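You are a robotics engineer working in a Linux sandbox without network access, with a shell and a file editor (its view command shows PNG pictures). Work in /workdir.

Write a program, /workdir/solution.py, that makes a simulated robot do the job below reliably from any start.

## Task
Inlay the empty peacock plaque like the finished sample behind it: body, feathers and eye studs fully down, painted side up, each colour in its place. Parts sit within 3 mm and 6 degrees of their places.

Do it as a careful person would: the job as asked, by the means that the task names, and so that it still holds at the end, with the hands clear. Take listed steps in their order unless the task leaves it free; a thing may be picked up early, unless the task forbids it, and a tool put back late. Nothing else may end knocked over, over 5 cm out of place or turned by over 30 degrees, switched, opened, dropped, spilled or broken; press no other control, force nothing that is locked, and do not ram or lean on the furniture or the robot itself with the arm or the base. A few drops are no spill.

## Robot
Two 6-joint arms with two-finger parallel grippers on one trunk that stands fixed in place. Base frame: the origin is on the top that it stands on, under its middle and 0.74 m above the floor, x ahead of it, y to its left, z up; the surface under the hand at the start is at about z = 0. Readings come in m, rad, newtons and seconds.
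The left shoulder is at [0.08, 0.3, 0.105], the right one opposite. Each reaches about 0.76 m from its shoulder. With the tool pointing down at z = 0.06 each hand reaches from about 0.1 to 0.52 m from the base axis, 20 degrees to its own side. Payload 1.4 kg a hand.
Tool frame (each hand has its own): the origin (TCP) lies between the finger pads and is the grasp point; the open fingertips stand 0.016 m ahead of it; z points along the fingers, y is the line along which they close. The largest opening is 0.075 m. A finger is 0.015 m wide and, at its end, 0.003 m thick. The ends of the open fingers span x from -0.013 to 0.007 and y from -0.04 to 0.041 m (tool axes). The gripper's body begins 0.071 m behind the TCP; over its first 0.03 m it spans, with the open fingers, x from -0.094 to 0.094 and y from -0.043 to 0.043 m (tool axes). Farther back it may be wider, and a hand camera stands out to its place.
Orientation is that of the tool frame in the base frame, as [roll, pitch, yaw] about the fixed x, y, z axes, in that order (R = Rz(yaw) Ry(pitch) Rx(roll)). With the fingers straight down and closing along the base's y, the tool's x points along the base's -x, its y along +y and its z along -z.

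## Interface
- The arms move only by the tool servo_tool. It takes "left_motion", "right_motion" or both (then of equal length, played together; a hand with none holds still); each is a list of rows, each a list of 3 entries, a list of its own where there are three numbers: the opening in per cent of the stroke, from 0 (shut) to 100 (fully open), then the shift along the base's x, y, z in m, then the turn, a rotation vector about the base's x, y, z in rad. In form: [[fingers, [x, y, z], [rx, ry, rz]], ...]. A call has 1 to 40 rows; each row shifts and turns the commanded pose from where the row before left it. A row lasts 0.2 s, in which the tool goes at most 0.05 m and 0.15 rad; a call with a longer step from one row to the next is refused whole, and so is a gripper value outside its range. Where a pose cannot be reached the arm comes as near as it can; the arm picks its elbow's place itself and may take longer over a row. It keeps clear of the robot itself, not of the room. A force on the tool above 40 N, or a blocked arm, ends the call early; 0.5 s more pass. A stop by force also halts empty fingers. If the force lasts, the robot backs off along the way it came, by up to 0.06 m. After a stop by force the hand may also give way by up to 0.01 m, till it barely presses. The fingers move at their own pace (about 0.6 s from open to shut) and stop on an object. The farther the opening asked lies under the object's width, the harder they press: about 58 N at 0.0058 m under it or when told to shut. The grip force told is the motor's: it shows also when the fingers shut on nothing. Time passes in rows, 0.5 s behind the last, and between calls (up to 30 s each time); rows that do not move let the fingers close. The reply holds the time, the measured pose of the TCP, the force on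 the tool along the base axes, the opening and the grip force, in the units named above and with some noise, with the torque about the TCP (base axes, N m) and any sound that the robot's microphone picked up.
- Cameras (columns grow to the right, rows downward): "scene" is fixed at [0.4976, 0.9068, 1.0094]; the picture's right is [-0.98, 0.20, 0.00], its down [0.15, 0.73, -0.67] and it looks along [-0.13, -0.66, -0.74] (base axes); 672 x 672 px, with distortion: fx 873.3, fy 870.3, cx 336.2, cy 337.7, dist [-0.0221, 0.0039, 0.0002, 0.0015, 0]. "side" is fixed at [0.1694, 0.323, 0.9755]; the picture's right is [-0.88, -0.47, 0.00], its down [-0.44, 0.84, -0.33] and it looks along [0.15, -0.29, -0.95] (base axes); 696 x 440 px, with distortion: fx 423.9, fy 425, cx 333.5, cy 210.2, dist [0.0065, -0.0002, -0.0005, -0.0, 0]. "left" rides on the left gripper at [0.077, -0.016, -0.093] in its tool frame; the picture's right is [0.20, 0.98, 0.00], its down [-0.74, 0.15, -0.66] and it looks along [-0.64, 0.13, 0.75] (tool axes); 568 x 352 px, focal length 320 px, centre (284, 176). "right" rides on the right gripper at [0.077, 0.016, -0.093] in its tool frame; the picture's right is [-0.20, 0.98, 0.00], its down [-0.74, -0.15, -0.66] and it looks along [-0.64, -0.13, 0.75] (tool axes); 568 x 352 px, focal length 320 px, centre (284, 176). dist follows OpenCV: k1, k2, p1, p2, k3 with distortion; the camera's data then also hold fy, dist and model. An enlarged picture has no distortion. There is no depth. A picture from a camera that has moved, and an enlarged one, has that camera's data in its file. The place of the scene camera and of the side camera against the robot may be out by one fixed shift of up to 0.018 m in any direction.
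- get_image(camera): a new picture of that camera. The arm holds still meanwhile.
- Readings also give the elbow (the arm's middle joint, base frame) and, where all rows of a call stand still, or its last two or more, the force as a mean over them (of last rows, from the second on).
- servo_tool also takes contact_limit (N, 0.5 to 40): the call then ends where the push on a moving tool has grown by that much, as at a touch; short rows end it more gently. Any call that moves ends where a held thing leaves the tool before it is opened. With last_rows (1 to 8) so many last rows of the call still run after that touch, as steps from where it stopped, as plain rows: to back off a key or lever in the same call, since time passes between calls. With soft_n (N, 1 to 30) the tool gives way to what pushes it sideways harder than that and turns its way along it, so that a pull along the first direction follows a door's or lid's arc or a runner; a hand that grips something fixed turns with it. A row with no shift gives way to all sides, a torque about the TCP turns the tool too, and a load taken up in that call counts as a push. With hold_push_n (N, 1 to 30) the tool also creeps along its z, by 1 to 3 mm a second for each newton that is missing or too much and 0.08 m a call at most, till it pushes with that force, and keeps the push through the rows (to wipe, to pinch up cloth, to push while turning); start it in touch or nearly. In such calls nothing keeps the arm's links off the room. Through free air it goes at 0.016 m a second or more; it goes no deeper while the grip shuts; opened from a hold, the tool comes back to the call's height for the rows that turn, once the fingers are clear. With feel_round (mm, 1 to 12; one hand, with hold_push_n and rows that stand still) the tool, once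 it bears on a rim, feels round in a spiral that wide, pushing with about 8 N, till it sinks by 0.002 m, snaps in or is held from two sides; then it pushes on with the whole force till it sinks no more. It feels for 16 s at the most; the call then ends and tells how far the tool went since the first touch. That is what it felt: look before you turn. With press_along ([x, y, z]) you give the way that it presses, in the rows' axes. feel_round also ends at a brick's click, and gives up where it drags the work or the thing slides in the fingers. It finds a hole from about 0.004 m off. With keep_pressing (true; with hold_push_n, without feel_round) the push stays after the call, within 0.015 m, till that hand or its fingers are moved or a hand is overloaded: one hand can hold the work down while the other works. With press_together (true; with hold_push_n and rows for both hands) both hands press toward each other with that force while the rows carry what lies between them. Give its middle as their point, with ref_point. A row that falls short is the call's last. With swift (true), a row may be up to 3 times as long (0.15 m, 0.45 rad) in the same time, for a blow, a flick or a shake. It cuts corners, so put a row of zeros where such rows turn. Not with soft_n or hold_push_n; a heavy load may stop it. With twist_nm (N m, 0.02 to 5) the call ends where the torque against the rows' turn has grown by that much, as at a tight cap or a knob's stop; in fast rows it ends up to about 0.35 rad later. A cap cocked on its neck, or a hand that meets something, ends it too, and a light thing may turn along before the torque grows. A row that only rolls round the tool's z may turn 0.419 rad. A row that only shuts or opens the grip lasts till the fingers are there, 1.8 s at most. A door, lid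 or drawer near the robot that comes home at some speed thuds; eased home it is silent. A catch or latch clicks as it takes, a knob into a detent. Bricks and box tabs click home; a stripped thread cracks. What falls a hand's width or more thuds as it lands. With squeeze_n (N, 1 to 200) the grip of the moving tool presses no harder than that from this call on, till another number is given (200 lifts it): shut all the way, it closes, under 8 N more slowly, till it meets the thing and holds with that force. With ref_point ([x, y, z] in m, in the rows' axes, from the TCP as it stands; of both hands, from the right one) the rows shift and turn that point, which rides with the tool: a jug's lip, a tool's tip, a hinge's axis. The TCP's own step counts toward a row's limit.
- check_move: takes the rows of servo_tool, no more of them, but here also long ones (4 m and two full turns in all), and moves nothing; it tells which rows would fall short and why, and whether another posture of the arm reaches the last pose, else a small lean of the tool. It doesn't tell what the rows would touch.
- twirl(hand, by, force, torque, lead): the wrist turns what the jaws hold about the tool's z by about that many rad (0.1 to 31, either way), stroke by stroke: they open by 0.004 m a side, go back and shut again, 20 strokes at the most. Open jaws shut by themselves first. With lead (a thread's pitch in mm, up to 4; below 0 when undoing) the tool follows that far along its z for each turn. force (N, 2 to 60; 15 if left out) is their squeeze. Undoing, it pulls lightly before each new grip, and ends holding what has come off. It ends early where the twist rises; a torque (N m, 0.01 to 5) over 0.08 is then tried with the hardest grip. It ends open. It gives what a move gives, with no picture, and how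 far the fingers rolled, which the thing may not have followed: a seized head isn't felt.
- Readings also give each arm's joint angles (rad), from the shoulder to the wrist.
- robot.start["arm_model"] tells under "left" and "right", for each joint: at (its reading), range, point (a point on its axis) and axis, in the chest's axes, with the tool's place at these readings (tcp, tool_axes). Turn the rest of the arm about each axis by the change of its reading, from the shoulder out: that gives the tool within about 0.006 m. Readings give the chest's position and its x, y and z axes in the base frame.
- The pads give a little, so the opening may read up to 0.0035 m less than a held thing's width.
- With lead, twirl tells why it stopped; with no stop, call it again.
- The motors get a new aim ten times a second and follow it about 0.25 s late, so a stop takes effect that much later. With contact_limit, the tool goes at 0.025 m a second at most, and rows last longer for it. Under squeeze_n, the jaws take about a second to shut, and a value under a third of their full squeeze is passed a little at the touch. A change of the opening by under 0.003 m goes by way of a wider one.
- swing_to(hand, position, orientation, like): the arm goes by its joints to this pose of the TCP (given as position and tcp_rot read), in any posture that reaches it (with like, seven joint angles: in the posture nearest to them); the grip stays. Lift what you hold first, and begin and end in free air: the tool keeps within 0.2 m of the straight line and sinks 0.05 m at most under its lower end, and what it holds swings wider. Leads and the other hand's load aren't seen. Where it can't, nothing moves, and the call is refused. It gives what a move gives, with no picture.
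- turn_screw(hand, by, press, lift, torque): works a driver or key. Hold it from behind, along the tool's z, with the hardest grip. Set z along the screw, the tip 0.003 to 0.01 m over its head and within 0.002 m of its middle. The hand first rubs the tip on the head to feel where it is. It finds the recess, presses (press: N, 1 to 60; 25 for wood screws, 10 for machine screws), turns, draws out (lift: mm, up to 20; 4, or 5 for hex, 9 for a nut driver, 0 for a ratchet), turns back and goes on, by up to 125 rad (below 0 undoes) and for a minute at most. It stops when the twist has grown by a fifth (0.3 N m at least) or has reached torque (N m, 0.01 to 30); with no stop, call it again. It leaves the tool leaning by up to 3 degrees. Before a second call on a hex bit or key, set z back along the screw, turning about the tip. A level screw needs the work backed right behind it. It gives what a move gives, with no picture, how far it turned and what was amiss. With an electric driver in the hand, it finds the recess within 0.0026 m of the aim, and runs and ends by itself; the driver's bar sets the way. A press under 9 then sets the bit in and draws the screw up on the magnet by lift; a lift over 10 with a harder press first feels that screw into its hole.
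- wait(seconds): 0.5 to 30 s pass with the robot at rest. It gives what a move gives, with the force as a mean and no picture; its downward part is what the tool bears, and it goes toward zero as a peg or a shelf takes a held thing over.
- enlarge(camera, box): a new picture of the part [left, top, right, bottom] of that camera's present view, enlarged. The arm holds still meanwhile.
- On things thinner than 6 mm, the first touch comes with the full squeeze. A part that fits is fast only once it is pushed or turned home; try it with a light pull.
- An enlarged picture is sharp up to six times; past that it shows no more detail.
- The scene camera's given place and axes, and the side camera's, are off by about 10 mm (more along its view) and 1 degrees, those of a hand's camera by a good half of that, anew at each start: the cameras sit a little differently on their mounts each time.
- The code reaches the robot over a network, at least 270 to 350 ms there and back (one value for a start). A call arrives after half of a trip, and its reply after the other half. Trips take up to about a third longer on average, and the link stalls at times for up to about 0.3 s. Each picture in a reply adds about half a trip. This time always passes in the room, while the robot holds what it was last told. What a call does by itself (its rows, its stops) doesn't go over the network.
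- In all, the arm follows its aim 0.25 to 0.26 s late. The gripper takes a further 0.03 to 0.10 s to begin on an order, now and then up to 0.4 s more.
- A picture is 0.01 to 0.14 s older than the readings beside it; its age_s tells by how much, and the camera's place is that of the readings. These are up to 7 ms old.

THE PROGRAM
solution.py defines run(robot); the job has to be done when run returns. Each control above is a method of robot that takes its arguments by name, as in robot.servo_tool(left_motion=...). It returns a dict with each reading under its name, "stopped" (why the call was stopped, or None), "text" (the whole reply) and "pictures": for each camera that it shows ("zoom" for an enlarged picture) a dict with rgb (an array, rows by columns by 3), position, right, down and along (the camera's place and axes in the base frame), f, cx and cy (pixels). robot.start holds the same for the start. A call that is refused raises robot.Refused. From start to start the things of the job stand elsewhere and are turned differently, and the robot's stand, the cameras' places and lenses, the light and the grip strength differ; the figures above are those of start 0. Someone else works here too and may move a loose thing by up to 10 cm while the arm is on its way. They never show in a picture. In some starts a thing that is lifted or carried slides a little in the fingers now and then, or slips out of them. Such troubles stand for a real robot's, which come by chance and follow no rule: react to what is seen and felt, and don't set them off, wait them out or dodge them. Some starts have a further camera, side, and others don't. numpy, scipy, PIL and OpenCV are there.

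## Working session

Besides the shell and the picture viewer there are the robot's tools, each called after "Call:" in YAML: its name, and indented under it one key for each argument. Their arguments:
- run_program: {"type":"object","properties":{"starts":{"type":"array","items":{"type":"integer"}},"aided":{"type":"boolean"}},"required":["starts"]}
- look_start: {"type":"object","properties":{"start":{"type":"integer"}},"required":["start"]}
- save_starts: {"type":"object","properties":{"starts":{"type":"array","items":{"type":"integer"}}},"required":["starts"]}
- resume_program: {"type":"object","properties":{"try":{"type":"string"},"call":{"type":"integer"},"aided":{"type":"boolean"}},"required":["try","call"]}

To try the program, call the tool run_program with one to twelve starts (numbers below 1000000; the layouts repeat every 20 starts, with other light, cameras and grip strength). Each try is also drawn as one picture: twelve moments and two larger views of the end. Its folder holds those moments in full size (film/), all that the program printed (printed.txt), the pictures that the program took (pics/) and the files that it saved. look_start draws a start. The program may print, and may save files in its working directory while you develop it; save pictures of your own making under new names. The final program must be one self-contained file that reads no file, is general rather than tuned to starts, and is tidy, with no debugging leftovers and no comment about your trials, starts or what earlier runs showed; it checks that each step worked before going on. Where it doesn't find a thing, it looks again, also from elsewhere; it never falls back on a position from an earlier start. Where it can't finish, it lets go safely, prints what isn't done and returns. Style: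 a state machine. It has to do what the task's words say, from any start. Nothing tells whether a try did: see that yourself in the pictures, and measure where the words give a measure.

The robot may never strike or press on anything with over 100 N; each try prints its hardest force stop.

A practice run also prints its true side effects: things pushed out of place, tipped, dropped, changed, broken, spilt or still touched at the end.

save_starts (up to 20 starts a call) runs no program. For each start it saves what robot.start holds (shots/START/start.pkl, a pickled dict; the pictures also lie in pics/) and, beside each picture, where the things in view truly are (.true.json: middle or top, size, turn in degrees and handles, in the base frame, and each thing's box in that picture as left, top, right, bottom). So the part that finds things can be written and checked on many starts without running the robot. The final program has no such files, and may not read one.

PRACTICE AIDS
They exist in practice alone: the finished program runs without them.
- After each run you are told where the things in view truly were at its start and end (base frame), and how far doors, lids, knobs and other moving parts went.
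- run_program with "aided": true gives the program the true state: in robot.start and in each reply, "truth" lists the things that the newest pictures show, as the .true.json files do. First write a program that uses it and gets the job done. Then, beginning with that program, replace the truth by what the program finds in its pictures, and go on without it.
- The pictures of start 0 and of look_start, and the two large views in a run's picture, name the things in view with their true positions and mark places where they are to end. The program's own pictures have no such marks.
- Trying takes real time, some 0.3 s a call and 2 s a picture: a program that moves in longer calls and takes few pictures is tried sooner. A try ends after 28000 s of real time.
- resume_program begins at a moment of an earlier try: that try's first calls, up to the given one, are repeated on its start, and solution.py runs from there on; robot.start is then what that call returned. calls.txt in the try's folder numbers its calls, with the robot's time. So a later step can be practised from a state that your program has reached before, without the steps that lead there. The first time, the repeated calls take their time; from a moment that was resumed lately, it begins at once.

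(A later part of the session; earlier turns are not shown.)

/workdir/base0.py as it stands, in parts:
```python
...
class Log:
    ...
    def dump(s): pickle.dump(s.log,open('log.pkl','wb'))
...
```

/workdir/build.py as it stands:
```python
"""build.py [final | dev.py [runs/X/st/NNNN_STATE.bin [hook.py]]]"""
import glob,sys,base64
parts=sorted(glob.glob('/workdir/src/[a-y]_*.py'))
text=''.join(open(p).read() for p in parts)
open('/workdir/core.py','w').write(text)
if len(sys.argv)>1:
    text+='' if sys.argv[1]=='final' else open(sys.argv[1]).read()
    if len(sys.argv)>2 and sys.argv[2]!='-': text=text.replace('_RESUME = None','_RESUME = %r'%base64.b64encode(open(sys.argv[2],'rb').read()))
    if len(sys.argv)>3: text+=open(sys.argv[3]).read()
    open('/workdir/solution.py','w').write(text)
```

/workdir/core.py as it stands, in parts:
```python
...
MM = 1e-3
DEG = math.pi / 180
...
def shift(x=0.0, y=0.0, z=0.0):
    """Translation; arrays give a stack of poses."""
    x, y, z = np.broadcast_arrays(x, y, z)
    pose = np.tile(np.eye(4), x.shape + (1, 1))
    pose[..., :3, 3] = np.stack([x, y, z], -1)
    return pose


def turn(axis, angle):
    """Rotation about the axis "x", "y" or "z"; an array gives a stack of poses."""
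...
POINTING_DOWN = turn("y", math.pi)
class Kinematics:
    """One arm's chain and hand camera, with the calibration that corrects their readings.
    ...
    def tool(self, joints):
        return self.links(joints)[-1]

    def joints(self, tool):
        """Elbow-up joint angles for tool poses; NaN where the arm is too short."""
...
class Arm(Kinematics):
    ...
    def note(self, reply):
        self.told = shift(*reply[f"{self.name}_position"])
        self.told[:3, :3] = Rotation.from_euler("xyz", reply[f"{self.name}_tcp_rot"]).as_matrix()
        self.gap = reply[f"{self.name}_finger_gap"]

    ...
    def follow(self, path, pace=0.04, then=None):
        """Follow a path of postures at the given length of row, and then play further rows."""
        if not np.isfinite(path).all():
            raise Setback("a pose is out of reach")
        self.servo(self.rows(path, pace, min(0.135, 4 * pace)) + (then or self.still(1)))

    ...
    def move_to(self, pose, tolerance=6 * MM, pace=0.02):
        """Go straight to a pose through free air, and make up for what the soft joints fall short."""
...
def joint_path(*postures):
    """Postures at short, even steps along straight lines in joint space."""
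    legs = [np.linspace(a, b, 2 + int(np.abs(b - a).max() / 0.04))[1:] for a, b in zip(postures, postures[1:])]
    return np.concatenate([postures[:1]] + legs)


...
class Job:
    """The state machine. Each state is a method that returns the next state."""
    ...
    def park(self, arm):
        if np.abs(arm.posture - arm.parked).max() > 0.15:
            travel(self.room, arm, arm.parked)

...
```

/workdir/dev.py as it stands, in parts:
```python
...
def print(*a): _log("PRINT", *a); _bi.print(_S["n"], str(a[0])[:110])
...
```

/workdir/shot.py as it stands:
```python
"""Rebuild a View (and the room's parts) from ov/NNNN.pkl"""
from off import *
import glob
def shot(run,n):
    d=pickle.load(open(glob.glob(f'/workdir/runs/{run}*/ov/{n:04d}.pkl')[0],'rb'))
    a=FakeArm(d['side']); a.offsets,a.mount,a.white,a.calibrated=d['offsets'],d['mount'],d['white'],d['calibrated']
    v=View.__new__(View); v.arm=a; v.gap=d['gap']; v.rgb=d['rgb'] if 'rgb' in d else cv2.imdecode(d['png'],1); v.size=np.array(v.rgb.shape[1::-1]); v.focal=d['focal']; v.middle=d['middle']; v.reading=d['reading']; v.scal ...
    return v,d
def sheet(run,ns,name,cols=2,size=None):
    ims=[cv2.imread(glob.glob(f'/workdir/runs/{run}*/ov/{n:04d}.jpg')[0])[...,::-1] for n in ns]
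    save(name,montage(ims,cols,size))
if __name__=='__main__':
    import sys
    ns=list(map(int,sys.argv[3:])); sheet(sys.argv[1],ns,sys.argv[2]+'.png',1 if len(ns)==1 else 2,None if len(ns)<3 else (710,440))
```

Call:
run_program:
  starts: [101,103,104,106]

```text
start 101: the program ran to its end; ended at 179 s after 64 calls; force stops 0; side effects: pk bird is still touched; picture: runs/010_start101/film.png
truly, at the start (base frame, m): peacock body middle [0.498, -0.06, 0.01], turned -117.0 degrees; tail feather middle [0.503, 0.425, 0.01], turned 50.0 degrees; eye stud middle [0.524, -0.154, 0.016], turned -69.0 degrees; tail feather middle [0.345, -0.088, 0.01], turned -154.0 degrees; eye stud middle [0.234, -0.13, 0.016], turned -62.0 degrees; tail feather middle [0.162, 0.443, 0.01], turned 8.0 degrees; eye stud middle [0.413, -0.106, 0.016], turned -91.0 degrees; tail feather middle [0.189, -0.039, 0.01], turned -162.0 degrees; eye stud middle [0.594, -0.165, 0.016], turned 41.0 degrees; tail feather middle [0.404, 0.441, 0.01], turned 0.0 degrees; eye stud middle [0.117, -0.163, 0.016], turned 0.0 degrees; tail feather middle [0.249, 0.458, 0.01], turned -9.0 degrees; eye stud middle [0.267, -0.078, 0.016], turned -103.0 degrees; empty peacock plaque middle [0.364, 0.18, 0.02], turned -90.0 degrees; plaque jig middle [0.364, 0.18, 0.009], turned -90.0 degrees; finished sample middle [0.586, 0.187, 0.121], turned -89.0 degrees
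truly, at the end (base frame, m): peacock body middle [0.499, -0.062, 0.037], turned -117.0 degrees; tail feather middle [0.503, 0.425, 0.01], turned 50.0 degrees; eye stud middle [0.524, -0.154, 0.016], turned -69.0 degrees; tail feather middle [0.345, -0.088, 0.01], turned -154.0 degrees; eye stud middle [0.234, -0.13, 0.016], turned -62.0 degrees; tail feather middle [0.162, 0.443, 0.01], turned 8.0 degrees; eye stud middle [0.413, -0.106, 0.016], turned -91.0 degrees; tail feather middle [0.189, -0.039, 0.01], turned -162.0 degrees; eye stud middle [0.594, -0.165, 0.016], turned 41.0 degrees; tail feather middle [0.404, 0.441, 0.01], turned 0.0 degrees; eye stud middle [0.117, -0.163, 0.016], turned 0.0 degrees; tail feather middle [0.249, 0.458, 0.01], turned -9.0 degrees; eye stud middle [0.267, -0.078, 0.016], turned -103.0 degrees; plaque jig middle [0.364, 0.18, 0.009], turned -90.0 degrees; finished sample middle [0.586, 0.187, 0.121], turned -89.0 degrees; empty peacock plaque middle [0.364, 0.18, 0.02], turned -90.0 degrees
            ~~~~~~~^^
  File "solution.py", line 1457, in run
    state = self.step(state)
  File "solution.py", line 2071, in _step2
    return _step(self, state)
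  File "solution.py", line 1461, in step
    return getattr(self, state.name.lower())()
           ~~~~~~~~~~~~~~~~~~~~~~~~~~~~~~~~~^^
  File "solution.py", line 1770, in carry
    path = carry_route(self.room, arm, self.part, self.in_hand, hover)
  File "solution.py", line 1173, in carry_route
    return route(room, arm, *postures, **options)
  File "solution.py", line 1142, in route
    paths = [joint_path(start, goal)]
             ~~~~~~~~~~^^^^^^^^^^^^^
  File "solution.py", line 1124, in joint_path
    legs = [np.linspace(a, b, 2 + int(np.abs(b - a).max() / 0.04))[1:] for a, b in zip(postures, postures[1:])]
                                  ~~~^^^^^^^^^^^^^^^^^^^^^^^^^^^^
ValueError: cannot convert float NaN to integer

calls 64 sim 178.5 real 207

start 103: the program ran to its end; ended at 1130 s after 502 calls; force stops 0; side effects: none; picture: runs/010_start103/film.png
truly, at the start (base frame, m): peacock body middle [0.607, -0.113, 0.01], turned -86.0 degrees; tail feather middle [0.514, 0.367, 0.01], turned -21.0 degrees; eye stud middle [0.442, -0.145, 0.016], turned -51.0 degrees; tail feather middle [0.34, -0.202, 0.01], turned -163.0 degrees; eye stud middle [0.465, -0.241, 0.016], turned 29.0 degrees; tail feather middle [0.226, 0.329, 0.01], turned -146.0 degrees; eye stud middle [0.522, -0.172, 0.016], turned -61.0 degrees; tail feather middle [0.16, -0.075, 0.01], turned -109.0 degrees; eye stud middle [0.526, -0.24, 0.016], turned -74.0 degrees; tail feather middle [0.418, 0.357, 0.01], turned 11.0 degrees; eye stud middle [0.269, -0.305, 0.016], turned -121.0 degrees; tail feather middle [0.321, 0.371, 0.01], turned -21.0 degrees; eye stud middle [0.43, -0.285, 0.016], turned -68.0 degrees; lotus petal middle [0.293, 0.499,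 0.053], turned -90.0 degrees; empty peacock plaque middle [0.364, 0.08, 0.02], turned -90.0 degrees; plaque jig middle [0.364, 0.08, 0.009], turned -90.0 degrees
truly, at the end (base frame, m): peacock body middle [0.31, 0.081, 0.03], turned -90.0 degrees; tail feather middle [0.413, 0.053, 0.03], turned -106.0 degrees; eye stud middle [0.334, 0.19, 0.037], turned 60.0 degrees; tail feather middle [0.334, -0.018, 0.03], turned -171.0 degrees; eye stud middle [0.391, 0.164, 0.036], turned 151.0 degrees; tail feather middle [0.412, 0.108, 0.03], turned -74.0 degrees; eye stud middle [0.335, -0.03, 0.036], turned -142.0 degrees; tail feather middle [0.333, 0.178, 0.035], turned -7.0 degrees; eye stud middle [0.425, 0.049, 0.036], turned 176.0 degrees; tail feather middle [0.384, 0.007, 0.03], turned -138.0 degrees; eye stud middle [0.392, -0.003, 0.036], turned 175.0 degrees; tail feather middle [0.383, 0.155, 0.03], turned -42.0 degrees; eye stud middle [0.424, 0.111, 0.036], turned 131.0 degrees; lotus petal middle [0.293, 0.499, 0.053], turned -90.0 degrees; lotus petal middle [0.293, 0.651, 0.053], turned -90.0 degrees; petal rack middle [0.347, 0.575, 0.014], turned -90.0 degrees
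119 the teal part is not where it was
382 the pink part is not down in the seat of stud 3
calls 502 sim 1130.0 real 1311

start 104: the program ran to its end; ended at 1508 s after 661 calls; force stops 0; side effects: none; picture: runs/010_start104/film.png
truly, at the start (base frame, m): peacock body middle [0.425, -0.066, 0.01], turned 37.0 degrees; tail feather middle [0.47, 0.491, 0.01], turned -1.0 degrees; eye stud middle [0.575, -0.034, 0.016], turned -62.0 degrees; tail feather middle [0.338, -0.106, 0.01], turned -179.0 degrees; eye stud middle [0.319, -0.203, 0.016], turned -135.0 degrees; tail feather middle [0.147, 0.457, 0.01], turned 78.0 degrees; eye stud middle [0.505, -0.111, 0.016], turned -81.0 degrees; tail feather middle [0.183, -0.074, 0.01], turned -160.0 degrees; eye stud middle [0.351, -0.257, 0.016], turned -102.0 degrees; tail feather middle [0.395, 0.435, 0.01], turned -1.0 degrees; eye stud middle [0.263, -0.152, 0.016], turned -84.0 degrees; tail feather middle [0.276, 0.415, 0.01], turned -37.0 degrees; eye stud middle [0.451, -0.164, 0.016], turned 46.0 degrees; empty peacock plaque middle [0.364, 0.18, 0.02], turned -90.0 degrees; plaque jig middle [0.364, 0.18, 0.009], turned -90.0 degrees; finished sample middle [0.637, 0.232, 0.121], turned -91.0 degrees
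truly, at the end (base frame, m): peacock body middle [0.312, 0.18, 0.03], turned -90.0 degrees; tail feather middle [0.414, 0.153, 0.03], turned -106.0 degrees; eye stud middle [0.336, 0.292, 0.036], turned 50.0 degrees; tail feather middle [0.336, 0.082, 0.03], turned -169.0 degrees; eye stud middle [0.427, 0.15, 0.036], turned -30.0 degrees; tail feather middle [0.385, 0.107, 0.03], turned -137.0 degrees; eye stud middle [0.425, 0.211, 0.036], turned 30.0 degrees; tail feather middle [0.334, 0.279, 0.03], turned -10.0 degrees; eye stud middle [0.392, 0.265, 0.036], turned 7.0 degrees; tail feather middle [0.414, 0.208, 0.03], turned -74.0 degrees; eye stud middle [0.394, 0.097, 0.036], turned -85.0 degrees; tail feather middle [0.384, 0.255, 0.03], turned -42.0 degrees; eye stud middle [0.338, 0.07, 0.036], turned -91.0 degrees; lotus petal middle [0.293, 0.599, 0.053], turned -90.0 degrees; lotus petal middle [0.293, 0.675, 0.053], turned -90.0 degrees; lotus petal middle [0.413, 0.633, 0.053], turned -90.0 degrees
111 the blue part is not down in the seat of the body
163 insert: the part does not go into the seat of the body
432 the orange part is not down in the seat of stud 5
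447 align: the part in the hand is not recognised
481 the orange part is not where it was
567 the pink part is not where it was
calls 661 sim 1508.0 real 1669

start 106: the program ran to its end; ended at 915 s after 399 calls; force stops 0; side effects: pk eye5 is still touched; picture: runs/010_start106/film.png
truly, at the start (base frame, m): peacock body middle [0.623, -0.134, 0.01], turned 154.0 degrees; tail feather middle [0.496, 0.336, 0.01], turned 16.0 degrees; eye stud middle [0.517, -0.267, 0.016], turned -100.0 degrees; tail feather middle [0.464, -0.216, 0.01], turned 172.0 degrees; eye stud middle [0.356, -0.367, 0.016], turned -116.0 degrees; tail feather middle [0.226, 0.288, 0.01], turned -4.0 degrees; eye stud middle [0.408, -0.206, 0.016], turned -114.0 degrees; tail feather middle [0.328, -0.22, 0.01], turned -146.0 degrees; eye stud middle [0.515, -0.365, 0.016], turned 11.0 degrees; tail feather middle [0.42, 0.313, 0.01], turned 0.0 degrees; eye stud middle [0.225, -0.294, 0.016], turned -98.0 degrees; tail feather middle [0.349, 0.301, 0.01], turned 5.0 degrees; eye stud middle [0.292, -0.34, 0.016], turned -65.0 degrees; lotus petal middle [0.293, 0.449, 0.053], turned -90.0 degrees; lotus petal middle [0.413, 0.483, 0.053], turned -90.0 degrees; petal rack middle [0.347, 0.525, 0.014], turned -90.0 degrees
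truly, at the end (base frame, m): peacock body middle [0.311, 0.03, 0.03], turned -90.0 degrees; tail feather middle [0.335, 0.129, 0.03], turned -10.0 degrees; eye stud middle [0.394, -0.055, 0.036], turned 106.0 degrees; tail feather middle [0.335, -0.069, 0.03], turned -170.0 degrees; eye stud middle [0.427, -0.001, 0.036], turned 46.0 degrees; tail feather middle [0.385, -0.045, 0.03], turned -137.0 degrees; eye stud middle [0.343, -0.078, 0.049], turned -75.0 degrees; tail feather middle [0.414, 0.002, 0.03], turned -105.0 degrees; eye stud middle [0.515, -0.365, 0.016], turned 11.0 degrees; tail feather middle [0.414, 0.058, 0.03], turned -74.0 degrees; eye stud middle [0.337, 0.142, 0.036], turned -155.0 degrees; tail feather middle [0.384, 0.105, 0.03], turned -42.0 degrees; eye stud middle [0.291, -0.341, 0.035], turned -66.0 degrees; lotus petal middle [0.293, 0.449, 0.053], turned -90.0 degrees; lotus petal middle [0.293, 0.525, 0.053], turned -90.0 degrees; lotus petal middle [0.293, 0.601, 0.053], turned -90.0 degrees
61 the blue part is not where it was
189 grip: the fingers did not close on the part
292 the orange part is not where it was
339 the pink part is not seen in the seat of stud 6
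            ~~~~~~~^^
  File "solution.py", line 1457, in run
    state = self.step(state)
  File "solution.py", line 2071, in _step2
    return _step(self, state)
  File "solution.py", line 1461, in step
    return getattr(self, state.name.lower())()
           ~~~~~~~~~~~~~~~~~~~~~~~~~~~~~~~~~^^
  File "solution.py", line 1770, in carry
    path = carry_route(self.room, arm, self.part, self.in_hand, hover)
  File "solution.py", line 1173, in carry_route
    return route(room, arm, *postures, **options)
  File "solution.py", line 1142, in route
    paths = [joint_path(start, goal)]
             ~~~~~~~~~~^^^^^^^^^^^^^
  File "solution.py", line 1124, in joint_path
    legs = [np.linspace(a, b, 2 + int(np.abs(b - a).max() / 0.04))[1:] for a, b in zip(postures, postures[1:])]
                                  ~~~^^^^^^^^^^^^^^^^^^^^^^^^^^^^
ValueError: cannot convert float NaN to integer

calls 399 sim 915.1 real 1068
```

```bash
cd /workdir; cat > lg.sh <<'EOF'
#!/bin/bash
# lg.sh run from to [grep -v pattern]
awk -v a=$2 -v b=$3 '{n=substr($0,2,4)+0} n>=a && n<=b' runs/$1*/dev.txt | grep -vE "${4:-^$}" | sed -E 's/^\[ *([0-9]+) +[0-9.]+ +[0-9]+\]/\1/; s/\[ +/[/g; s/ +/ /g; s/ \]/]/g' | cut -c1-${W:-190}
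EOF
chmod +x lg.sh; ./lg.sh 010_start103 0 999 | grep -E "APPROACH|seated|PRINT|INSPECT|SURVEY" | cut -c1-130
```

```text
37 STATE SURVEY blue green purple teal green teal purple orange yellow pink yellow orange pink
58 STATE APPROACH the body blue at [579.9 -131.1 -3.1 -0.1 0.9 2.1] stage right tilt 42 cost 6.3 goal [154.3 151.4 0. 0. 0. 60.]
77 STATE APPROACH the body blue at [154.3 151.4 0. 0. 0. 60.] seat right tilt 8 cost 0.3 goal [295.6 74.4 20. 0. 0. -1.9]
95 seated body [-0.4 0.4 0.2 0.2 0.5 -0.3] True
95 STATE APPROACH feather 6 purple at [343.1 -226.1 1.2 -0.3 -0.3 -74.9] seat right tilt 0 cost 0.1 goal [339.6 -38.6 20. 0. 0. -8
116 seated feather [-0.3 0.6 -0.2 -0.1 -0.4 0.4] True
116 STATE APPROACH feather 5 teal at [437.9 363.6 1.1 -0.2 -0.2 98.1] seat left tilt 8 cost 0.6 goal [396.6 -13.1 20. 0. 0. -49.9]
119 PRINT the teal part is not where it was
121 STATE APPROACH feather 5 teal at [429. 361.6 -1.5 0.2 0.2 98.8] seat left tilt 8 cost 0.6 goal [396.6 -13.1 20. 0. 0. -49.9]
147 seated feather [0.9 0.5 -1. 1.6 0.4 -0.7] True
147 STATE APPROACH feather 1 green at [173.2 -82.9 2.6 -0.1 0. -21.4] seat left tilt 0 cost 0.1 goal [346.9 184.2 20. 0. 0. 78.1]
173 seated feather [-0.4 1.1 -0.3 -1.9 1.8 0.5] True
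173 STATE APPROACH feather 2 purple at [337.3 377.5 -1.1 0.3 0.2 66.8] seat left tilt 0 cost 0.1 goal [402.1 155.1 20. 0. 0. 46.1]
197 seated feather [-0.8 -0. -0. -0.8 1. -0.4] True
197 STATE APPROACH feather 3 teal at [247.6 320.7 2.3 0.3 -0. -58.] seat left tilt 8 cost 1.2 goal [433.4 101.1 20. 0. 0. 14.1]
222 seated feather [0.3 -0.5 -1.1 0.1 0.8 0.] True
222 STATE APPROACH feather 4 green at [530.4 366.5 -1.6 0.3 0.2 67.6] seat left tilt 8 cost 1.1 goal [431.4 38.7 20. 0. 0. -17.9]
252 seated feather [-0.1 0.2 -0.2 -0.4 1. 0.] True
252 STATE APPROACH stud 1 orange at [438.7 -156.8 -2.3 0.2 -0.2 -0.] stage right tilt 0 cost 3.4 goal [135. -55. 0. 0. 0. 60.]
268 STATE APPROACH stud 1 orange at [135. -55. 0. 0. 0. 60.] seat left tilt 0 cost 0.4 goal [345.8 184.1 20. 0. 0. 108.6]
298 seated stud [0.3 -0.3 -4.6 1. -1.6 -0.] True
298 STATE APPROACH stud 2 yellow at [458.7 -255.1 -2.5 -0.5 -0.1 -0.] stage right tilt 0 cost 3.4 goal [135. -55. 0. 0. 0. 75.]
316 STATE APPROACH stud 2 yellow at [135. -55. 0. 0. 0. 75.] seat left tilt 0 cost 0.4 goal [401.5 154.5 20. 0. 0. 120.8]
338 seated stud [0.2 -0.2 -1.4 -0.3 0. 0.] True
338 STATE APPROACH stud 3 pink at [420.7 -296.5 -0.9 -0.2 -0.2 0.] stage right tilt 0 cost 3.5 goal [135. -55. 0. 0. 0. 75.]
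356 STATE APPROACH stud 3 pink at [135. -55. 0. 0. 0. 75.] seat left tilt 0 cost 0.5 goal [433.8 100.6 20. -0. -0. -135.8]
382 seated stud [-0.3 -0.6 13.6 3.8 -14.3 0.1] False
382 PRINT the pink part is not down in the seat of stud 3
382 STATE APPROACH stud 3 pink at [431.8 101. 32.7 -15.3 -12.5 -134.3] seat left tilt 8 cost 0.7 goal [433.8 100.6 20. -0. -0. -15
407 seated stud [0.1 0. -1.1 -0.4 0.7 -0.] True
407 STATE APPROACH stud 4 yellow at [516.7 -255. -2.4 -0.4 -0.3 -0.] seat right tilt 10 cost 1.8 goal [431.3 39. 20. -0. -0. -107.
439 seated stud [-0.8 -0. -1.4 -1. 0.5 0.] True
439 STATE APPROACH stud 6 pink at [520.3 -186.2 -1.3 -0.2 -0.1 0.] seat right tilt 0 cost 0.7 goal [340.2 -38.2 20. 0. 0. -81.5]
469 seated stud [-0.2 -0.2 -1.2 -0.1 -0.1 0.] True
469 STATE APPROACH stud 5 orange at [264. -312.5 -0.8 -0.3 -0.1 0.] seat right tilt 0 cost 0.8 goal [397.6 -13.5 20. 0. 0. -65.6]
495 seated stud [0. 0. -0.8 -0.3 0.4 -0.] True
495 STATE INSPECT 
497 fit shows_seated blue [295.5 74.9 19.5 0.1 -0.1 -1.8] moved [0.2 0.2 -0.5 0.1 -0.1 0.4] s0.74 n93
497 seated body [0.2 0.2 -0.5 0.1 -0.1 0.4] True
497 fit shows_seated green [345.8 184.5 23. -3.3 -1.5 78.6] moved [0.4 0.1 3. -3.2 0.8 0.] s0.75 n90
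497 seated feather [0.4 0.1 3. -3.2 0.8 0.] False
497 fit shows_seated purple [401.8 154.4 19.4 0.1 0.2 45.9] moved [0.1 -0.3 -0.6 0.1 0.1 0.2] s1.00 n120
497 seated feather [0.1 -0.3 -0.6 0.1 0.1 0.2] True
497 fit shows_seated teal [433.3 100.5 19.2 -0.4 -0.9 14.] moved [-0.5 0. -0.8 -0.5 -0.8 -0.1] s1.00 n123
497 seated feather [-0.5 0. -0.8 -0.5 -0.8 -0.1] True
497 fit shows_seated green [430.7 38.8 23.4 0.5 -1.1 -18.2] moved [-0.5 -0.4 3.4 0.6 -1. -0.3] s0.98 n119
497 seated feather [-0.5 -0.4 3.4 0.6 -1. -0.3] False
497 fit shows_seated teal [397.3 -13.4 18.8 0.1 -0.7 -50.6] moved [-0.2 -0.1 -1.2 0.4 -0.6 -0.] s1.00 n21
497 fit shows_seated purple [340. -38.2 21.5 -0.4 -0.7 -81.8] moved [-0.1 -0.2 1.5 0.1 -0.7 -0.3] s1.00 n47
497 seated feather [-0.1 -0.2 1.5 0.1 -0.7 -0.3] True
497 fit shows_seated orange [345.7 184.2 20.1 -0.9 -2.3 78.6] moved [-0.2 0.4 0.1 -2. -1.2 -0.] s0.71 n22
497 fit shows_seated yellow [401.8 154.5 18. -0.3 -0.1 45.8] moved [-0. 0. -2. -0.3 -0. 0.] s0.91 n41
497 seated stud [-0. 0. -2. -0.3 -0. 0.] True
497 fit shows_seated pink [433.4 100.7 16.5 -0.2 -1.4 14.1] moved [-0.4 0.2 -3.5 -0.4 -1.3 -0.] s0.93 n43
497 seated stud [-0.4 0.2 -3.5 -0.4 -1.3 -0.] True
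497 fit shows_seated yellow [430.7 38.8 19.2 0.8 1.3 -17.8] moved [0.3 -0.3 -0.8 0.6 1.4 0.] s0.94 n47
497 seated stud [0.3 -0.3 -0.8 0.6 1.4 0.] True
497 fit shows_seated orange [397.6 -13.5 20. 0. 0. -50.6] moved [0. -0. 0. 0. 0. -0.] s0.00 n0
497 fit shows_seated pink [339.9 -38.1 20. 0. 0. -81.5] moved [0. 0. 0. 0. 0. -0.] s0.00 n0
499 fit shows_seated blue [295.3 74.7 20. -0. 0.2 -2.2] moved [-0. 0. -0. -0. 0.2 -0.1] s0.92 n23
499 fit shows_seated green [345.8 184.1 20. 0. 0. 78.6] moved [0. 0. 0. 0. 0. -0.] s0.00 n0
499 fit shows_seated purple [401.5 154.5 20. 0. 0. 45.8] moved [0. 0. 0. 0. 0. -0.] s0.00 n0
499 fit shows_seated teal [433.8 100.6 20. 0. 0. 14.2] moved [0. -0. 0. 0. 0. 0.] s0.00 n0
499 fit shows_seated green [431.2 38.8 18.9 0.5 -0.1 -17.7] moved [-0. -0.2 -1.1 0.5 0. 0.2] s0.99 n95
499 seated feather [-0. -0.2 -1.1 0.5 0. 0.2] True
499 fit shows_seated teal [397.3 -13.3 21.5 -1. -1.2 -50.1] moved [-0.3 -0.1 1.5 -0.4 -1.4 0.5] s0.95 n112
499 seated feather [-0.3 -0.1 1.5 -0.4 -1.4 0.5] True
499 fit shows_seated purple [340.1 -38.4 20.4 0.2 -1.4 -81.9] moved [0.2 -0.1 0.4 1. -0.8 -0.4] s0.98 n128
499 seated feather [0.2 -0.1 0.4 1. -0.8 -0.4] True
499 fit shows_seated orange [346.1 184.3 20. 0. 0. 78.6] moved [0. 0. 0. 0. 0. -0.] s0.00 n0
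499 fit shows_seated yellow [401.8 154.6 20. 0. 0. 45.8] moved [-0. 0. 0. 0. 0. 0.] s0.00 n0
499 fit shows_seated pink [433.8 100.7 20. 0. 0. 14.2] moved [0. -0. 0. 0. 0. 0.] s0.00 n0
499 fit shows_seated yellow [430.7 39.1 17.9 0.1 1. -17.9] moved [0.2 0. -2.1 -0.1 1. -0.] s0.97 n29
499 seated stud [0.2 0. -2.1 -0.1 1. -0.] True
499 fit shows_seated orange [397.5 -13.3 18.6 -0.7 -1.4 -50.6] moved [-0.2 0. -1.4 -0. -1.5 0.] s0.91 n42
499 seated stud [-0.2 0. -1.4 -0. -1.5 0.] True
499 fit shows_seated pink [339.8 -38.1 19.4 0.8 -1. -81.5] moved [0. -0.2 -0.6 1.2 -0.2 0.] s0.76 n35
499 seated stud [0. -0.2 -0.6 1.2 -0.2 0.] True
501 fit shows_seated blue [295.4 74.9 19.9 -0.5 0.2 -2.] moved [0.1 0.2 -0.1 -0.6 0.2 0.2] s0.59 n24
501 fit shows_seated green [345.9 183.3 21. -1.9 0.4 79.7] moved [-0.7 -0.2 1. -1.1 1.3 1.] s0.83 n129
501 seated feather [-0.7 -0.2 1. -1.1 1.3 1.] True
501 fit shows_seated purple [401.4 154.4 19.8 0.2 0.6 45.9] moved [-0.1 0. -0.2 0.4 0.5 0.2] s0.94 n131
501 seated feather [-0.1 0. -0.2 0.4 0.5 0.2] True
501 fit shows_seated teal [433.5 100.7 18.7 -0.1 -0.2 14.3] moved [-0.2 0.1 -1.3 -0.1 -0.2 0.2] s0.95 n143
501 seated feather [-0.2 0.1 -1.3 -0.1 -0.2 0.2] True
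501 fit shows_seated green [431.3 39. 20. 0. 0. -17.8] moved [0. 0. 0. 0. 0. 0.] s0.00 n0
501 fit shows_seated teal [397.6 -13.5 20. 0. 0. -50.6] moved [0. 0. 0. 0. 0. -0.] s0.00 n0
501 fit shows_seated purple [340.2 -38.2 20. 0. 0. -81.5] moved [0. 0. 0. 0. 0. -0.] s0.00 n0
501 fit shows_seated orange [345.8 184.3 16.2 -1.2 -0.8 78.6] moved [-0. 0.3 -3.8 -1.3 0.1 -0.] s0.89 n40
501 seated stud [-0. 0.3 -3.8 -1.3 0.1 -0.] True
501 fit shows_seated yellow [401.8 154.6 17.9 -0.2 0.3 45.8] moved [0. 0. -2.1 -0.1 0.4 -0.] s0.93 n41
501 seated stud [0. 0. -2.1 -0.1 0.4 -0.] True
501 fit shows_seated pink [433.7 100.5 16.5 0.6 -0.1 14.2] moved [-0.1 -0.1 -3.5 0.5 -0.2 0.] s0.89 n39
501 seated stud [-0.1 -0.1 -3.5 0.5 -0.2 0.] True
501 fit shows_seated yellow [430.5 39.2 20. 0. 0. -17.8] moved [0. 0. 0. 0. 0. -0.] s0.00 n0
501 fit shows_seated orange [397.6 -13.5 20. 0. 0. -50.6] moved [0. -0. 0. 0. 0. -0.] s0.00 n0
501 fit shows_seated pink [339.9 -38.1 20. 0. 0. -81.5] moved [0. 0. 0. 0. 0. -0.] s0.00 n0
```

```bash
cd /workdir && ./lg.sh 010_start103 162 173 "det "; echo; ./lg.sh 010_start103 282 298 "det "; python3 shot.py 010_start103 c3_c 167 173 298 497 501 382
```

```text
162 look l x1.0 q [-12. 9. 21. -28. -4. 90.]
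162 fit sight_held green [344.5 185.4 31.8 2.5 -0.2 77.3] moved [2.7 0.7 -2.6 1.4 -1.7 -1.1] s0.82 n132
162 fit sight_seat cream [321.4 73.1 27. 0.1 0.5 -1.6] moved [-2.2 -0.5 -1. 0.1 0.5 0.3] s0.97 n173
163 servo l 9 g0 [-0.3 -1.9 1.5] [-1.7 -1. 1.] -> [335.9 184.5 58.9] F [1.2 -0.2 0.6] gap 40.0 rel [-0.1 0.5 13.6 0.1 -0. 0.1] 
164 look l x1.0 q [-11. 8. 22. -29. -6. 91.]
164 fit sight_held green [343.6 182.5 33.6 1.3 1.6 78.7] moved [-0.9 0.4 0.8 1.3 0.4 0.2] s0.81 n130
164 fit sight_seat cream [321.3 72.8 27.2 0.1 0.4 -1.7] moved [-2.3 -0.7 -0.8 0. 0.4 0.2] s0.99 n158
165 servo l 9 g0 [0.1 0.5 -0.6] [0.1 -1.5 -0.4] -> [335.5 185.7 58.9] F [-1.4 1.3 -0.8] gap 40.0 rel [0.6 0.7 14.5 -0. -0. -0.2] 
166 servo l 8 g0 [0.5 -0.7 -0.6] [0. 0. 0.2] -> [337. 185.4 58.9] F [-0.3 -0.5 -0.8] gap 40.0 rel [0.5 -0.8 14.5 -0. 0.1 -0.] 
167 servo l 8 g0 [-1. -0.4 -0.6] [0.1 0. 0.] -> [335.4 185.5 57.8] F [-0.1 0.4 0.2] gap 40.0 rel [0.5 0.9 13.5 0.1 -0.2 0.2] 
167 STATE INSERT 
168 servo l 8 g0 [0.6 -0.5 -13.4] [-0.2 -0.1 -0.2] -> [337.1 184.2 48.4] F [0.6 -0.1 3.6] gap 40.0 rel [-0.6 -1.5 4.2 -0.6 -0.2 -0.2] 
169 servo l 3 g0 [0. 0. -6.] [0. 0. 0.] -> [337.3 184.3 48.2] F [1. 1. 6.4] gap 40.0 rel [-0.5 -1.7 4. -0.7 -0.1 -0.1] 
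169 STATE RELEASE 
170 servo l 2 g0 [0. 0. 4.] [0. 0. 0.] -> [337.3 184. 48.4] F [-1.7 1.1 3.1] gap 40.0 
171 servo l 3 g64 [0. 0. 0.] [0. 0. 0.] -> [337.1 183.9 47.4] F [0.9 0.6 2.4] gap 48.0 {'squeeze_n': 30.0} 
172 servo l 6 g64 [0.2 -0. 54.9] [0. 0. -0.] -> [336.7 184.6 94.5] F [0.1 -0.3 -1.4] gap 48.0 
172 STATE CHECK 
173 look l x1.0 q [-11. 5. 17. -22. -5. 90.]
173 fit sight_seat cream [321. 73.1 27. 0.2 0.3 -1.9] moved [-2.6 -0.4 -1. 0.2 0.3 -0.] s0.94 n190
173 fit check green [343.2 183.7 18.9 -2.5 0.3 78.6] moved [-0.4 1.1 -0.3 -1.9 1.8 0.5] s0.80 n120
173 fit check green [345.1 180.6 22.8 -11.7 -2.2 79.9] moved [-2.3 0.1 -0.3 -9.3 5.2 1.9] s0.85 n180
173 fit check green [345.1 180.5 23. -11.9 -2.1 80.] moved [-3.2 -1.6 -4.2 -10.1 5.5 2.1] s0.84 n183
173 seated feather [-0.4 1.1 -0.3 -1.9 1.8 0.5] True
173 STATE CHOOSE missing {} known 13
173 STATE APPROACH feather 2 purple at [337.3 377.5 -1.1 0.3 0.2 66.8] seat left tilt 0 cost 0.1 goal [402.1 155.1 20. 0. 0. 46.1]

282 servo l 13 g0 [-3.8 0.2 -2.5] [-4.3 -4. 0.] -> [332. 194.9 84.7] F [-0.4 0.2 -0.3] gap 18.5 rel [-1.6 -0.5 25.8 0.2 -0.3 0.1] 
283 servo l 8 g0 [1. -0.7 0.1] [-0.2 -0.3 -0.1] -> [333.9 194.2 86.1] F [0.2 0.9 0.4] gap 18.5 rel [-3.2 -2.3 27.1 -0.1 0. 0.] 
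284 servo l 8 g0 [-0.9 0. -1.3] [-0. 0.1 -0.1] -> [332.3 194.3 83.6] F [-0.8 0.1 -0.5] gap 18.5 rel [-2.2 -0.6 24.7 0. -0.1 0.1] 
285 look l x1.8 q [-20. 12. 10. -25. -3. -3.]
285 fit sight_held orange [343.5 181.6 49.3 -8.1 1.7 108.3] moved [0.2 0.2 0.5 0.1 0.6 -0.] s0.77 n33
285 fit sight_seat green [343.9 182.7 20. -0.4 -0.1 81.9] moved [-1.7 1.6 -0. -0.3 0.1 3.3] s0.42 n59
285 fit sight_seat green [343.4 181.6 24.3 -6.4 -0.6 81.4] moved [-2.9 1.8 4.3 -4.9 3.3 2.9] s0.81 n111
286 servo l 9 g0 [0.7 -1.4 1.3] [1.2 0.5 0.] -> [333.9 192.4 85.7] F [-1. -0.1 -0.6] gap 18.5 rel [-3.3 -2. 26.5 -0. 0.1 0.] 
287 servo l 8 g0 [-0.9 0.5 -0.8] [0.1 0.1 -0.] -> [332.1 192.6 85.3] F [-0.6 -0.4 0.8] gap 18.5 rel [-2.4 -0.4 26.3 -0.2 0.1 0.1] 
288 servo l 8 g0 [0.9 0.3 -0.4] [-0. 0.2 -0.1] -> [333.6 193.2 83.8] F [1.5 -1.1 1.6] gap 18.5 rel [-2.2 -1.8 24.7 0.2 0.1 -0.1] 
289 look l x1.8 q [-20. 13. 9. -24. -2. -3.]
289 fit sight_held orange [344. 181.5 49.8 -6.7 0.4 108.3] moved [0.1 0.1 0.4 -0.4 -0.4 -0.] s0.79 n33
289 fit sight_seat green [344.2 183.3 19.4 -0.2 -0.4 82.2] moved [-1.1 1.4 -0.6 -0.4 -0.1 3.6] s0.45 n62
289 fit sight_seat green [343.2 182.2 24.4 -5.9 -0.5 81.7] moved [-2.3 2.2 4.4 -4.5 3. 3.1] s0.77 n106
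290 servo l 8 g0 [-0.3 0.3 0.9] [-0. 0.4 0.] -> [332.4 194.5 85.1] F [-0.3 0.1 -1.3] gap 18.5 rel [-0.8 -0.6 26.4 0.1 -0.3 0.] 
291 servo l 8 g0 [0.9 -1. -0.4] [-0.2 -0.2 -0.] -> [333.6 192.7 84.7] F [0.6 -0.2 0.3] gap 18.5 rel [-3.1 -1.2 25.9 -0.1 0.2 0.2] 
292 servo l 8 g0 [-0.3 0.8 -0.] [0.1 0.1 -0.2] -> [333.2 194.6 84.1] F [-1.2 0.3 -1.] gap 18.5 rel [-1.1 -1.5 25.4 -0.1 0. -0.2] 
292 STATE INSERT 
293 servo l 8 g0 [0.1 -1.1 -13.4] [-0. 0.1 0.2] -> [334.4 192.7 73.4] F [0. 0.2 0.7] gap 18.5 rel [-2.5 -1.6 14.6 -0.3 0.1 -0.2] 
294 servo l 8 g0 [0. 0. -18.] [0. 0. 0.] -> [335. 192.5 60.3] F [2.3 -0.7 4.1] gap 18.5 rel [-1.8 -1.5 1.5 -0.3 0.1 -0.1] 
294 STATE RELEASE 
295 servo l 2 g0 [0. 0. 4.] [0. 0. 0.] -> [335. 192.7 60.5] F [0.1 0.8 2.6] gap 18.5 
296 servo l 3 g35 [0. 0. 0.] [0. 0. 0.] -> [335.3 193.8 60.6] F [-0.1 -0.4 0.8] gap 26.5 {'squeeze_n': 30.0} 
297 servo l 6 g35 [0.2 -0.1 55.] [-0. -0. -0.] -> [333.4 194.4 109.8] F [0.5 -0.3 -1.3] gap 26.5 
297 STATE CHECK 
298 look l x2.7 q [-20. 14. 3. -17. -2. -3.]
298 fit sight_seat green [343.4 181.7 24.5 -0.9 0.3 81.4] moved [-2.8 1.9 4.5 -0.4 0.7 2.7] s0.40 n58
298 fit sight_seat green [344.7 181.5 23.7 -8.4 -1.1 80.6] moved [-2.8 0.6 3.7 -6.6 4.1 2.1] s0.85 n127
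298 fit check orange [345.3 181.4 19.1 -6.8 0.9 108.2] moved [0.3 -0.3 -4.6 1. -1.6 -0.] s0.96 n48
298 fit check orange [345.6 181.4 18.9 -7.1 0.6 108.1] moved [0.7 -0.2 -7.1 -0.4 0.4 -0.1] s0.94 n46
298 fit check orange [344.8 182.8 41.9 -9.7 -1.1 108.3] moved [1.5 -0.4 -1.7 -1.8 -0.6 0.] s0.27 n21
298 seated stud [0.3 -0.3 -4.6 1. -1.6 -0.] True
298 STATE CHOOSE missing {} known 13
298 STATE APPROACH stud 2 yellow at [458.7 -255.1 -2.5 -0.5 -0.1 -0.] stage right tilt 0 cost 3.4 goal [135. -55. 0. 0. 0. 75.]Traceback (most recent call last):
  File "/workdir/shot.py", line 14, in <module>
    ns=list(map(int,sys.argv[3:])); sheet(sys.argv[1],ns,sys.argv[2]+'.png',1 if len(ns)==1 else 2,None if len(ns)<3 else (710,440))
                                    ~~~~~^^^^^^^^^^^^^^^^^^^^^^^^^^^^^^^^^^^^^^^^^^^^^^^^^^^^^^^^^^^^^^^^^^^^^^^^^^^^^^^^^^^^^^^^^^^
  File "/workdir/shot.py", line 10, in sheet
    ims=[cv2.imread(glob.glob(f'/workdir/runs/{run}*/ov/{n:04d}.jpg')[0])[...,::-1] for n in ns]
                    ~~~~~~~~~~~~~~~~~~~~~~~~~~~~~~~~~~~~~~~~~~~~~~~~~^^^
IndexError: list index out of range
```

View /workdir/viz/c3_c.png

```text
The path /workdir/viz/c3_c.png does not exist. Please provide a valid path.
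```

```bash
cd /workdir && cat > exp3.py <<'EOF'
import pickle
def run(robot):
    job=Job(robot); out=[]
    for arm,goal in [(job.arms[0],shift(0.335,0.185,0.09)@turn('z',-1.7)@POINTING_DOWN),(job.arms[1],shift(0.33,0.03,0.09)@turn('z',0.6)@turn('y',-0.15)@POINTING_DOWN)]:
        job.park(arm.partner); job.park(arm)
        arm.follow(joint_path(arm.posture,arm.joints(shift(0,0,.07)@goal))[1:]); arm.move_to(goal,2*MM)
        q0=arm.posture; cmd=arm.told.copy(); rng=np.random.default_rng(0)
        def go(tag,qs):
            nonlocal cmd
            poses=np.concatenate([cmd[None],arm.tool(np.array(qs))]); cmd=poses[-1]
            turns=Rotation.from_matrix(poses[1:,:3,:3]@np.swapaxes(poses[:-1,:3,:3],1,2)).as_rotvec()
            o=robot.servo_tool(**{arm.name+'_motion':[[100,m.tolist(),t.tolist()] for m,t in zip(np.diff(poses[:,:3,3],axis=0),turns)]}); arm.note(o)
            out.append((arm.name,tag,np.array(qs[-1]),arm.posture,o['t'],o[arm.name+'_contact_force']))
        down=lambda q,z:arm.joints(shift(0,0,-z)@arm.tool(q))
        sg=np.sign(down(q0,.005)-q0)
        for k in list(range(1,9))+list(range(7,-9,-1))+list(range(-7,1)): go('loop',[q0+sg*k*.2*DEG])
        for k in range(4): go('hold',[q0]*4)
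        for i in range(9):
            q=q0+rng.normal(0,.2*DEG,6); back=down(q,-.006)-sg*1.0*DEG
            go('ritual',list(np.linspace(back,q,6))+[q]); go('ritual+down',[down(q,z) for z in(.002,.004,.006,.008)])
            q=q0+rng.normal(0,.2*DEG,6)
            go('shake',[q+sg*a*DEG*(-1)**k for k,a in enumerate(np.linspace(1.4,0,12))]+[q]); go('shake+down',[down(q,z) for z in(.002,.004,.006,.008)])
            q=q0+rng.normal(0,.2*DEG,6)
            go('shakedown',[down(q,z)+np.array([1,1,-1,0,1,1])*a*DEG*(-1)**k for k,(a,z) in enumerate(zip(np.linspace(1.0,0,10),np.linspace(0,.008,10)))])
        arm.move_to(shift(0,0,.07)@goal)
    pickle.dump(out,open('exp.pkl','wb'))
EOF
python3 build.py exp3.py
```

```text
(no output)
```

Call:
run_program:
  starts: [103,3]

```text
start 103: the program crashed; ended at 171 s after 88 calls; force stops 0; side effects: none; picture: runs/011_start103/film.png
truly, at the start (base frame, m): peacock body middle [0.607, -0.113, 0.01], turned -86.0 degrees; tail feather middle [0.514, 0.367, 0.01], turned -21.0 degrees; eye stud middle [0.442, -0.145, 0.016], turned -51.0 degrees; tail feather middle [0.34, -0.202, 0.01], turned -163.0 degrees; eye stud middle [0.465, -0.241, 0.016], turned 29.0 degrees; tail feather middle [0.226, 0.329, 0.01], turned -146.0 degrees; eye stud middle [0.522, -0.172, 0.016], turned -61.0 degrees; tail feather middle [0.16, -0.075, 0.01], turned -109.0 degrees; eye stud middle [0.526, -0.24, 0.016], turned -74.0 degrees; tail feather middle [0.418, 0.357, 0.01], turned 11.0 degrees; eye stud middle [0.269, -0.305, 0.016], turned -121.0 degrees; tail feather middle [0.321, 0.371, 0.01], turned -21.0 degrees; eye stud middle [0.43, -0.285, 0.016], turned -68.0 degrees; lotus petal middle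 [0.293, 0.499, 0.053], turned -90.0 degrees; empty peacock plaque middle [0.364, 0.08, 0.02], turned -90.0 degrees; plaque jig middle [0.364, 0.08, 0.009], turned -90.0 degrees
truly, at the end (base frame, m): peacock body middle [0.607, -0.113, 0.01], turned -86.0 degrees; tail feather middle [0.514, 0.367, 0.01], turned -21.0 degrees; eye stud middle [0.442, -0.145, 0.016], turned -51.0 degrees; tail feather middle [0.34, -0.202, 0.01], turned -163.0 degrees; eye stud middle [0.465, -0.241, 0.016], turned 29.0 degrees; tail feather middle [0.226, 0.329, 0.01], turned -146.0 degrees; eye stud middle [0.522, -0.172, 0.016], turned -61.0 degrees; tail feather middle [0.16, -0.075, 0.01], turned -109.0 degrees; eye stud middle [0.526, -0.24, 0.016], turned -74.0 degrees; tail feather middle [0.418, 0.357, 0.01], turned 11.0 degrees; eye stud middle [0.269, -0.305, 0.016], turned -121.0 degrees; tail feather middle [0.321, 0.371, 0.01], turned -21.0 degrees; eye stud middle [0.43, -0.285, 0.016], turned -68.0 degrees; lotus petal middle [0.293, 0.499, 0.053], turned -90.0 degrees; empty peacock plaque middle [0.364, 0.08, 0.02], turned -90.0 degrees; plaque jig middle [0.364, 0.08, 0.009], turned -90.0 degrees
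Traceback (most recent call last):
  File "solution.py", line 1978, in run
    arm.follow(joint_path(arm.posture,arm.joints(shift(0,0,.07)@goal))[1:]); arm.move_to(goal,2*MM)
    ~~~~~~~~~~^^^^^^^^^^^^^^^^^^^^^^^^^^^^^^^^^^^^^^^^^^^^^^^^^^^^^^^^^^^^^
  File "solution.py", line 1067, in follow
    self.servo(self.rows(path, pace, min(0.135, 4 * pace)) + (then or self.still(1)))
    ~~~~~~~~~~^^^^^^^^^^^^^^^^^^^^^^^^^^^^^^^^^^^^^^^^^^^^^^^^^^^^^^^^^^^^^^^^^^^^^^^
  File "solution.py", line 1061, in servo
    raise Setback(f"the {self.name} arm was stopped: {reason}")
<run_path>.Setback: the right arm was stopped: right hand out of reach, approached as far as the arm can

start 3: the program crashed; ended at 171 s after 88 calls; force stops 0; side effects: none; picture: runs/011_start3/film.png
truly, at the start (base frame, m): peacock body middle [0.607, -0.113, 0.01], turned -86.0 degrees; tail feather middle [0.514, 0.367, 0.01], turned -21.0 degrees; eye stud middle [0.442, -0.145, 0.016], turned -51.0 degrees; tail feather middle [0.34, -0.202, 0.01], turned -163.0 degrees; eye stud middle [0.465, -0.241, 0.016], turned 29.0 degrees; tail feather middle [0.226, 0.329, 0.01], turned -146.0 degrees; eye stud middle [0.522, -0.172, 0.016], turned -61.0 degrees; tail feather middle [0.16, -0.075, 0.01], turned -109.0 degrees; eye stud middle [0.526, -0.24, 0.016], turned -74.0 degrees; tail feather middle [0.418, 0.357, 0.01], turned 11.0 degrees; eye stud middle [0.269, -0.305, 0.016], turned -121.0 degrees; tail feather middle [0.321, 0.371, 0.01], turned -21.0 degrees; eye stud middle [0.43, -0.285, 0.016], turned -68.0 degrees; lotus petal middle [0.293, 0.499, 0.053], turned -90.0 degrees; empty peacock plaque middle [0.364, 0.08, 0.02], turned -90.0 degrees;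 plaque jig middle [0.364, 0.08, 0.009], turned -90.0 degrees
truly, at the end (base frame, m): peacock body middle [0.607, -0.113, 0.01], turned -86.0 degrees; tail feather middle [0.514, 0.367, 0.01], turned -21.0 degrees; eye stud middle [0.442, -0.145, 0.016], turned -51.0 degrees; tail feather middle [0.34, -0.202, 0.01], turned -163.0 degrees; eye stud middle [0.465, -0.241, 0.016], turned 29.0 degrees; tail feather middle [0.226, 0.329, 0.01], turned -146.0 degrees; eye stud middle [0.522, -0.172, 0.016], turned -61.0 degrees; tail feather middle [0.16, -0.075, 0.01], turned -109.0 degrees; eye stud middle [0.526, -0.24, 0.016], turned -74.0 degrees; tail feather middle [0.418, 0.357, 0.01], turned 11.0 degrees; eye stud middle [0.269, -0.305, 0.016], turned -121.0 degrees; tail feather middle [0.321, 0.371, 0.01], turned -21.0 degrees; eye stud middle [0.43, -0.285, 0.016], turned -68.0 degrees; lotus petal middle [0.293, 0.499, 0.053], turned -90.0 degrees; empty peacock plaque middle [0.364, 0.08, 0.02], turned -90.0 degrees; plaque jig middle [0.364, 0.08, 0.009], turned -90.0 degrees
Traceback (most recent call last):
  File "solution.py", line 1978, in run
    arm.follow(joint_path(arm.posture,arm.joints(shift(0,0,.07)@goal))[1:]); arm.move_to(goal,2*MM)
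    ~~~~~~~~~~^^^^^^^^^^^^^^^^^^^^^^^^^^^^^^^^^^^^^^^^^^^^^^^^^^^^^^^^^^^^^
  File "solution.py", line 1067, in follow
    self.servo(self.rows(path, pace, min(0.135, 4 * pace)) + (then or self.still(1)))
    ~~~~~~~~~~^^^^^^^^^^^^^^^^^^^^^^^^^^^^^^^^^^^^^^^^^^^^^^^^^^^^^^^^^^^^^^^^^^^^^^^
  File "solution.py", line 1061, in servo
    raise Setback(f"the {self.name} arm was stopped: {reason}")
<run_path>.Setback: the right arm was stopped: right hand out of reach, approached as far as the arm can
```

```bash
cd /workdir && sed -i "s/shift(0.33,0.03,0.09)@turn('z',0.6)@turn('y',-0.15)/shift(0.33,-0.03,0.085)@turn('z',0.3)/; s/^        arm.move_to(shift(0,0,.07)@goal)/        pickle.dump(out,open('exp.pkl','wb')); arm.move_to(shift(0,0,.04)@goal)/; s/arm.joints(shift(0,0,.07)@goal))/arm.joints(shift(0,0,.04)@goal))/" exp3.py && python3 build.py exp3.py && python3 -c "
from core import *
k=Kinematics(-1); g=shift(0.33,-0.03,0.085)@turn('z',0.3)@POINTING_DOWN; print(k.joints(g)/DEG,k.joints(shift(0,0,.04)@g)/DEG)"
```

```text
[ 4.22067513e+01  3.43673144e+01 -2.11482818e+01 -1.32190326e+01
 -2.96738911e-15 -2.50180174e+01] [ 4.22067513e+01  3.54462805e+01 -3.20152318e+01 -3.43104866e+00
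 -2.96738911e-15 -2.50180174e+01]
```

Call:
run_program:
  starts: [103]

```text
start 103: the program ran to its end; ended at 323 s after 171 calls; force stops 0; side effects: none; picture: runs/012_start103/film.png
truly, at the start (base frame, m): peacock body middle [0.607, -0.113, 0.01], turned -86.0 degrees; tail feather middle [0.514, 0.367, 0.01], turned -21.0 degrees; eye stud middle [0.442, -0.145, 0.016], turned -51.0 degrees; tail feather middle [0.34, -0.202, 0.01], turned -163.0 degrees; eye stud middle [0.465, -0.241, 0.016], turned 29.0 degrees; tail feather middle [0.226, 0.329, 0.01], turned -146.0 degrees; eye stud middle [0.522, -0.172, 0.016], turned -61.0 degrees; tail feather middle [0.16, -0.075, 0.01], turned -109.0 degrees; eye stud middle [0.526, -0.24, 0.016], turned -74.0 degrees; tail feather middle [0.418, 0.357, 0.01], turned 11.0 degrees; eye stud middle [0.269, -0.305, 0.016], turned -121.0 degrees; tail feather middle [0.321, 0.371, 0.01], turned -21.0 degrees; eye stud middle [0.43, -0.285, 0.016], turned -68.0 degrees; lotus petal middle [0.293, 0.499, 0.053], turned -90.0 degrees; empty peacock plaque middle [0.364, 0.08, 0.02], turned -90.0 degrees; plaque jig middle [0.364, 0.08, 0.009], turned -90.0 degrees
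truly, at the end (base frame, m): peacock body middle [0.607, -0.113, 0.01], turned -86.0 degrees; tail feather middle [0.514, 0.367, 0.01], turned -21.0 degrees; eye stud middle [0.442, -0.145, 0.016], turned -51.0 degrees; tail feather middle [0.34, -0.202, 0.01], turned -163.0 degrees; eye stud middle [0.465, -0.241, 0.016], turned 29.0 degrees; tail feather middle [0.226, 0.329, 0.01], turned -146.0 degrees; eye stud middle [0.522, -0.172, 0.016], turned -61.0 degrees; tail feather middle [0.16, -0.075, 0.01], turned -109.0 degrees; eye stud middle [0.526, -0.24, 0.016], turned -74.0 degrees; tail feather middle [0.418, 0.357, 0.01], turned 11.0 degrees; eye stud middle [0.269, -0.305, 0.016], turned -121.0 degrees; tail feather middle [0.321, 0.371, 0.01], turned -21.0 degrees; eye stud middle [0.43, -0.285, 0.016], turned -68.0 degrees; empty peacock plaque middle [0.364, 0.08, 0.02], turned -90.0 degrees; plaque jig middle [0.364, 0.08, 0.009], turned -90.0 degrees; lotus petal middle [0.293, 0.499, 0.053], turned -90.0 degrees
```

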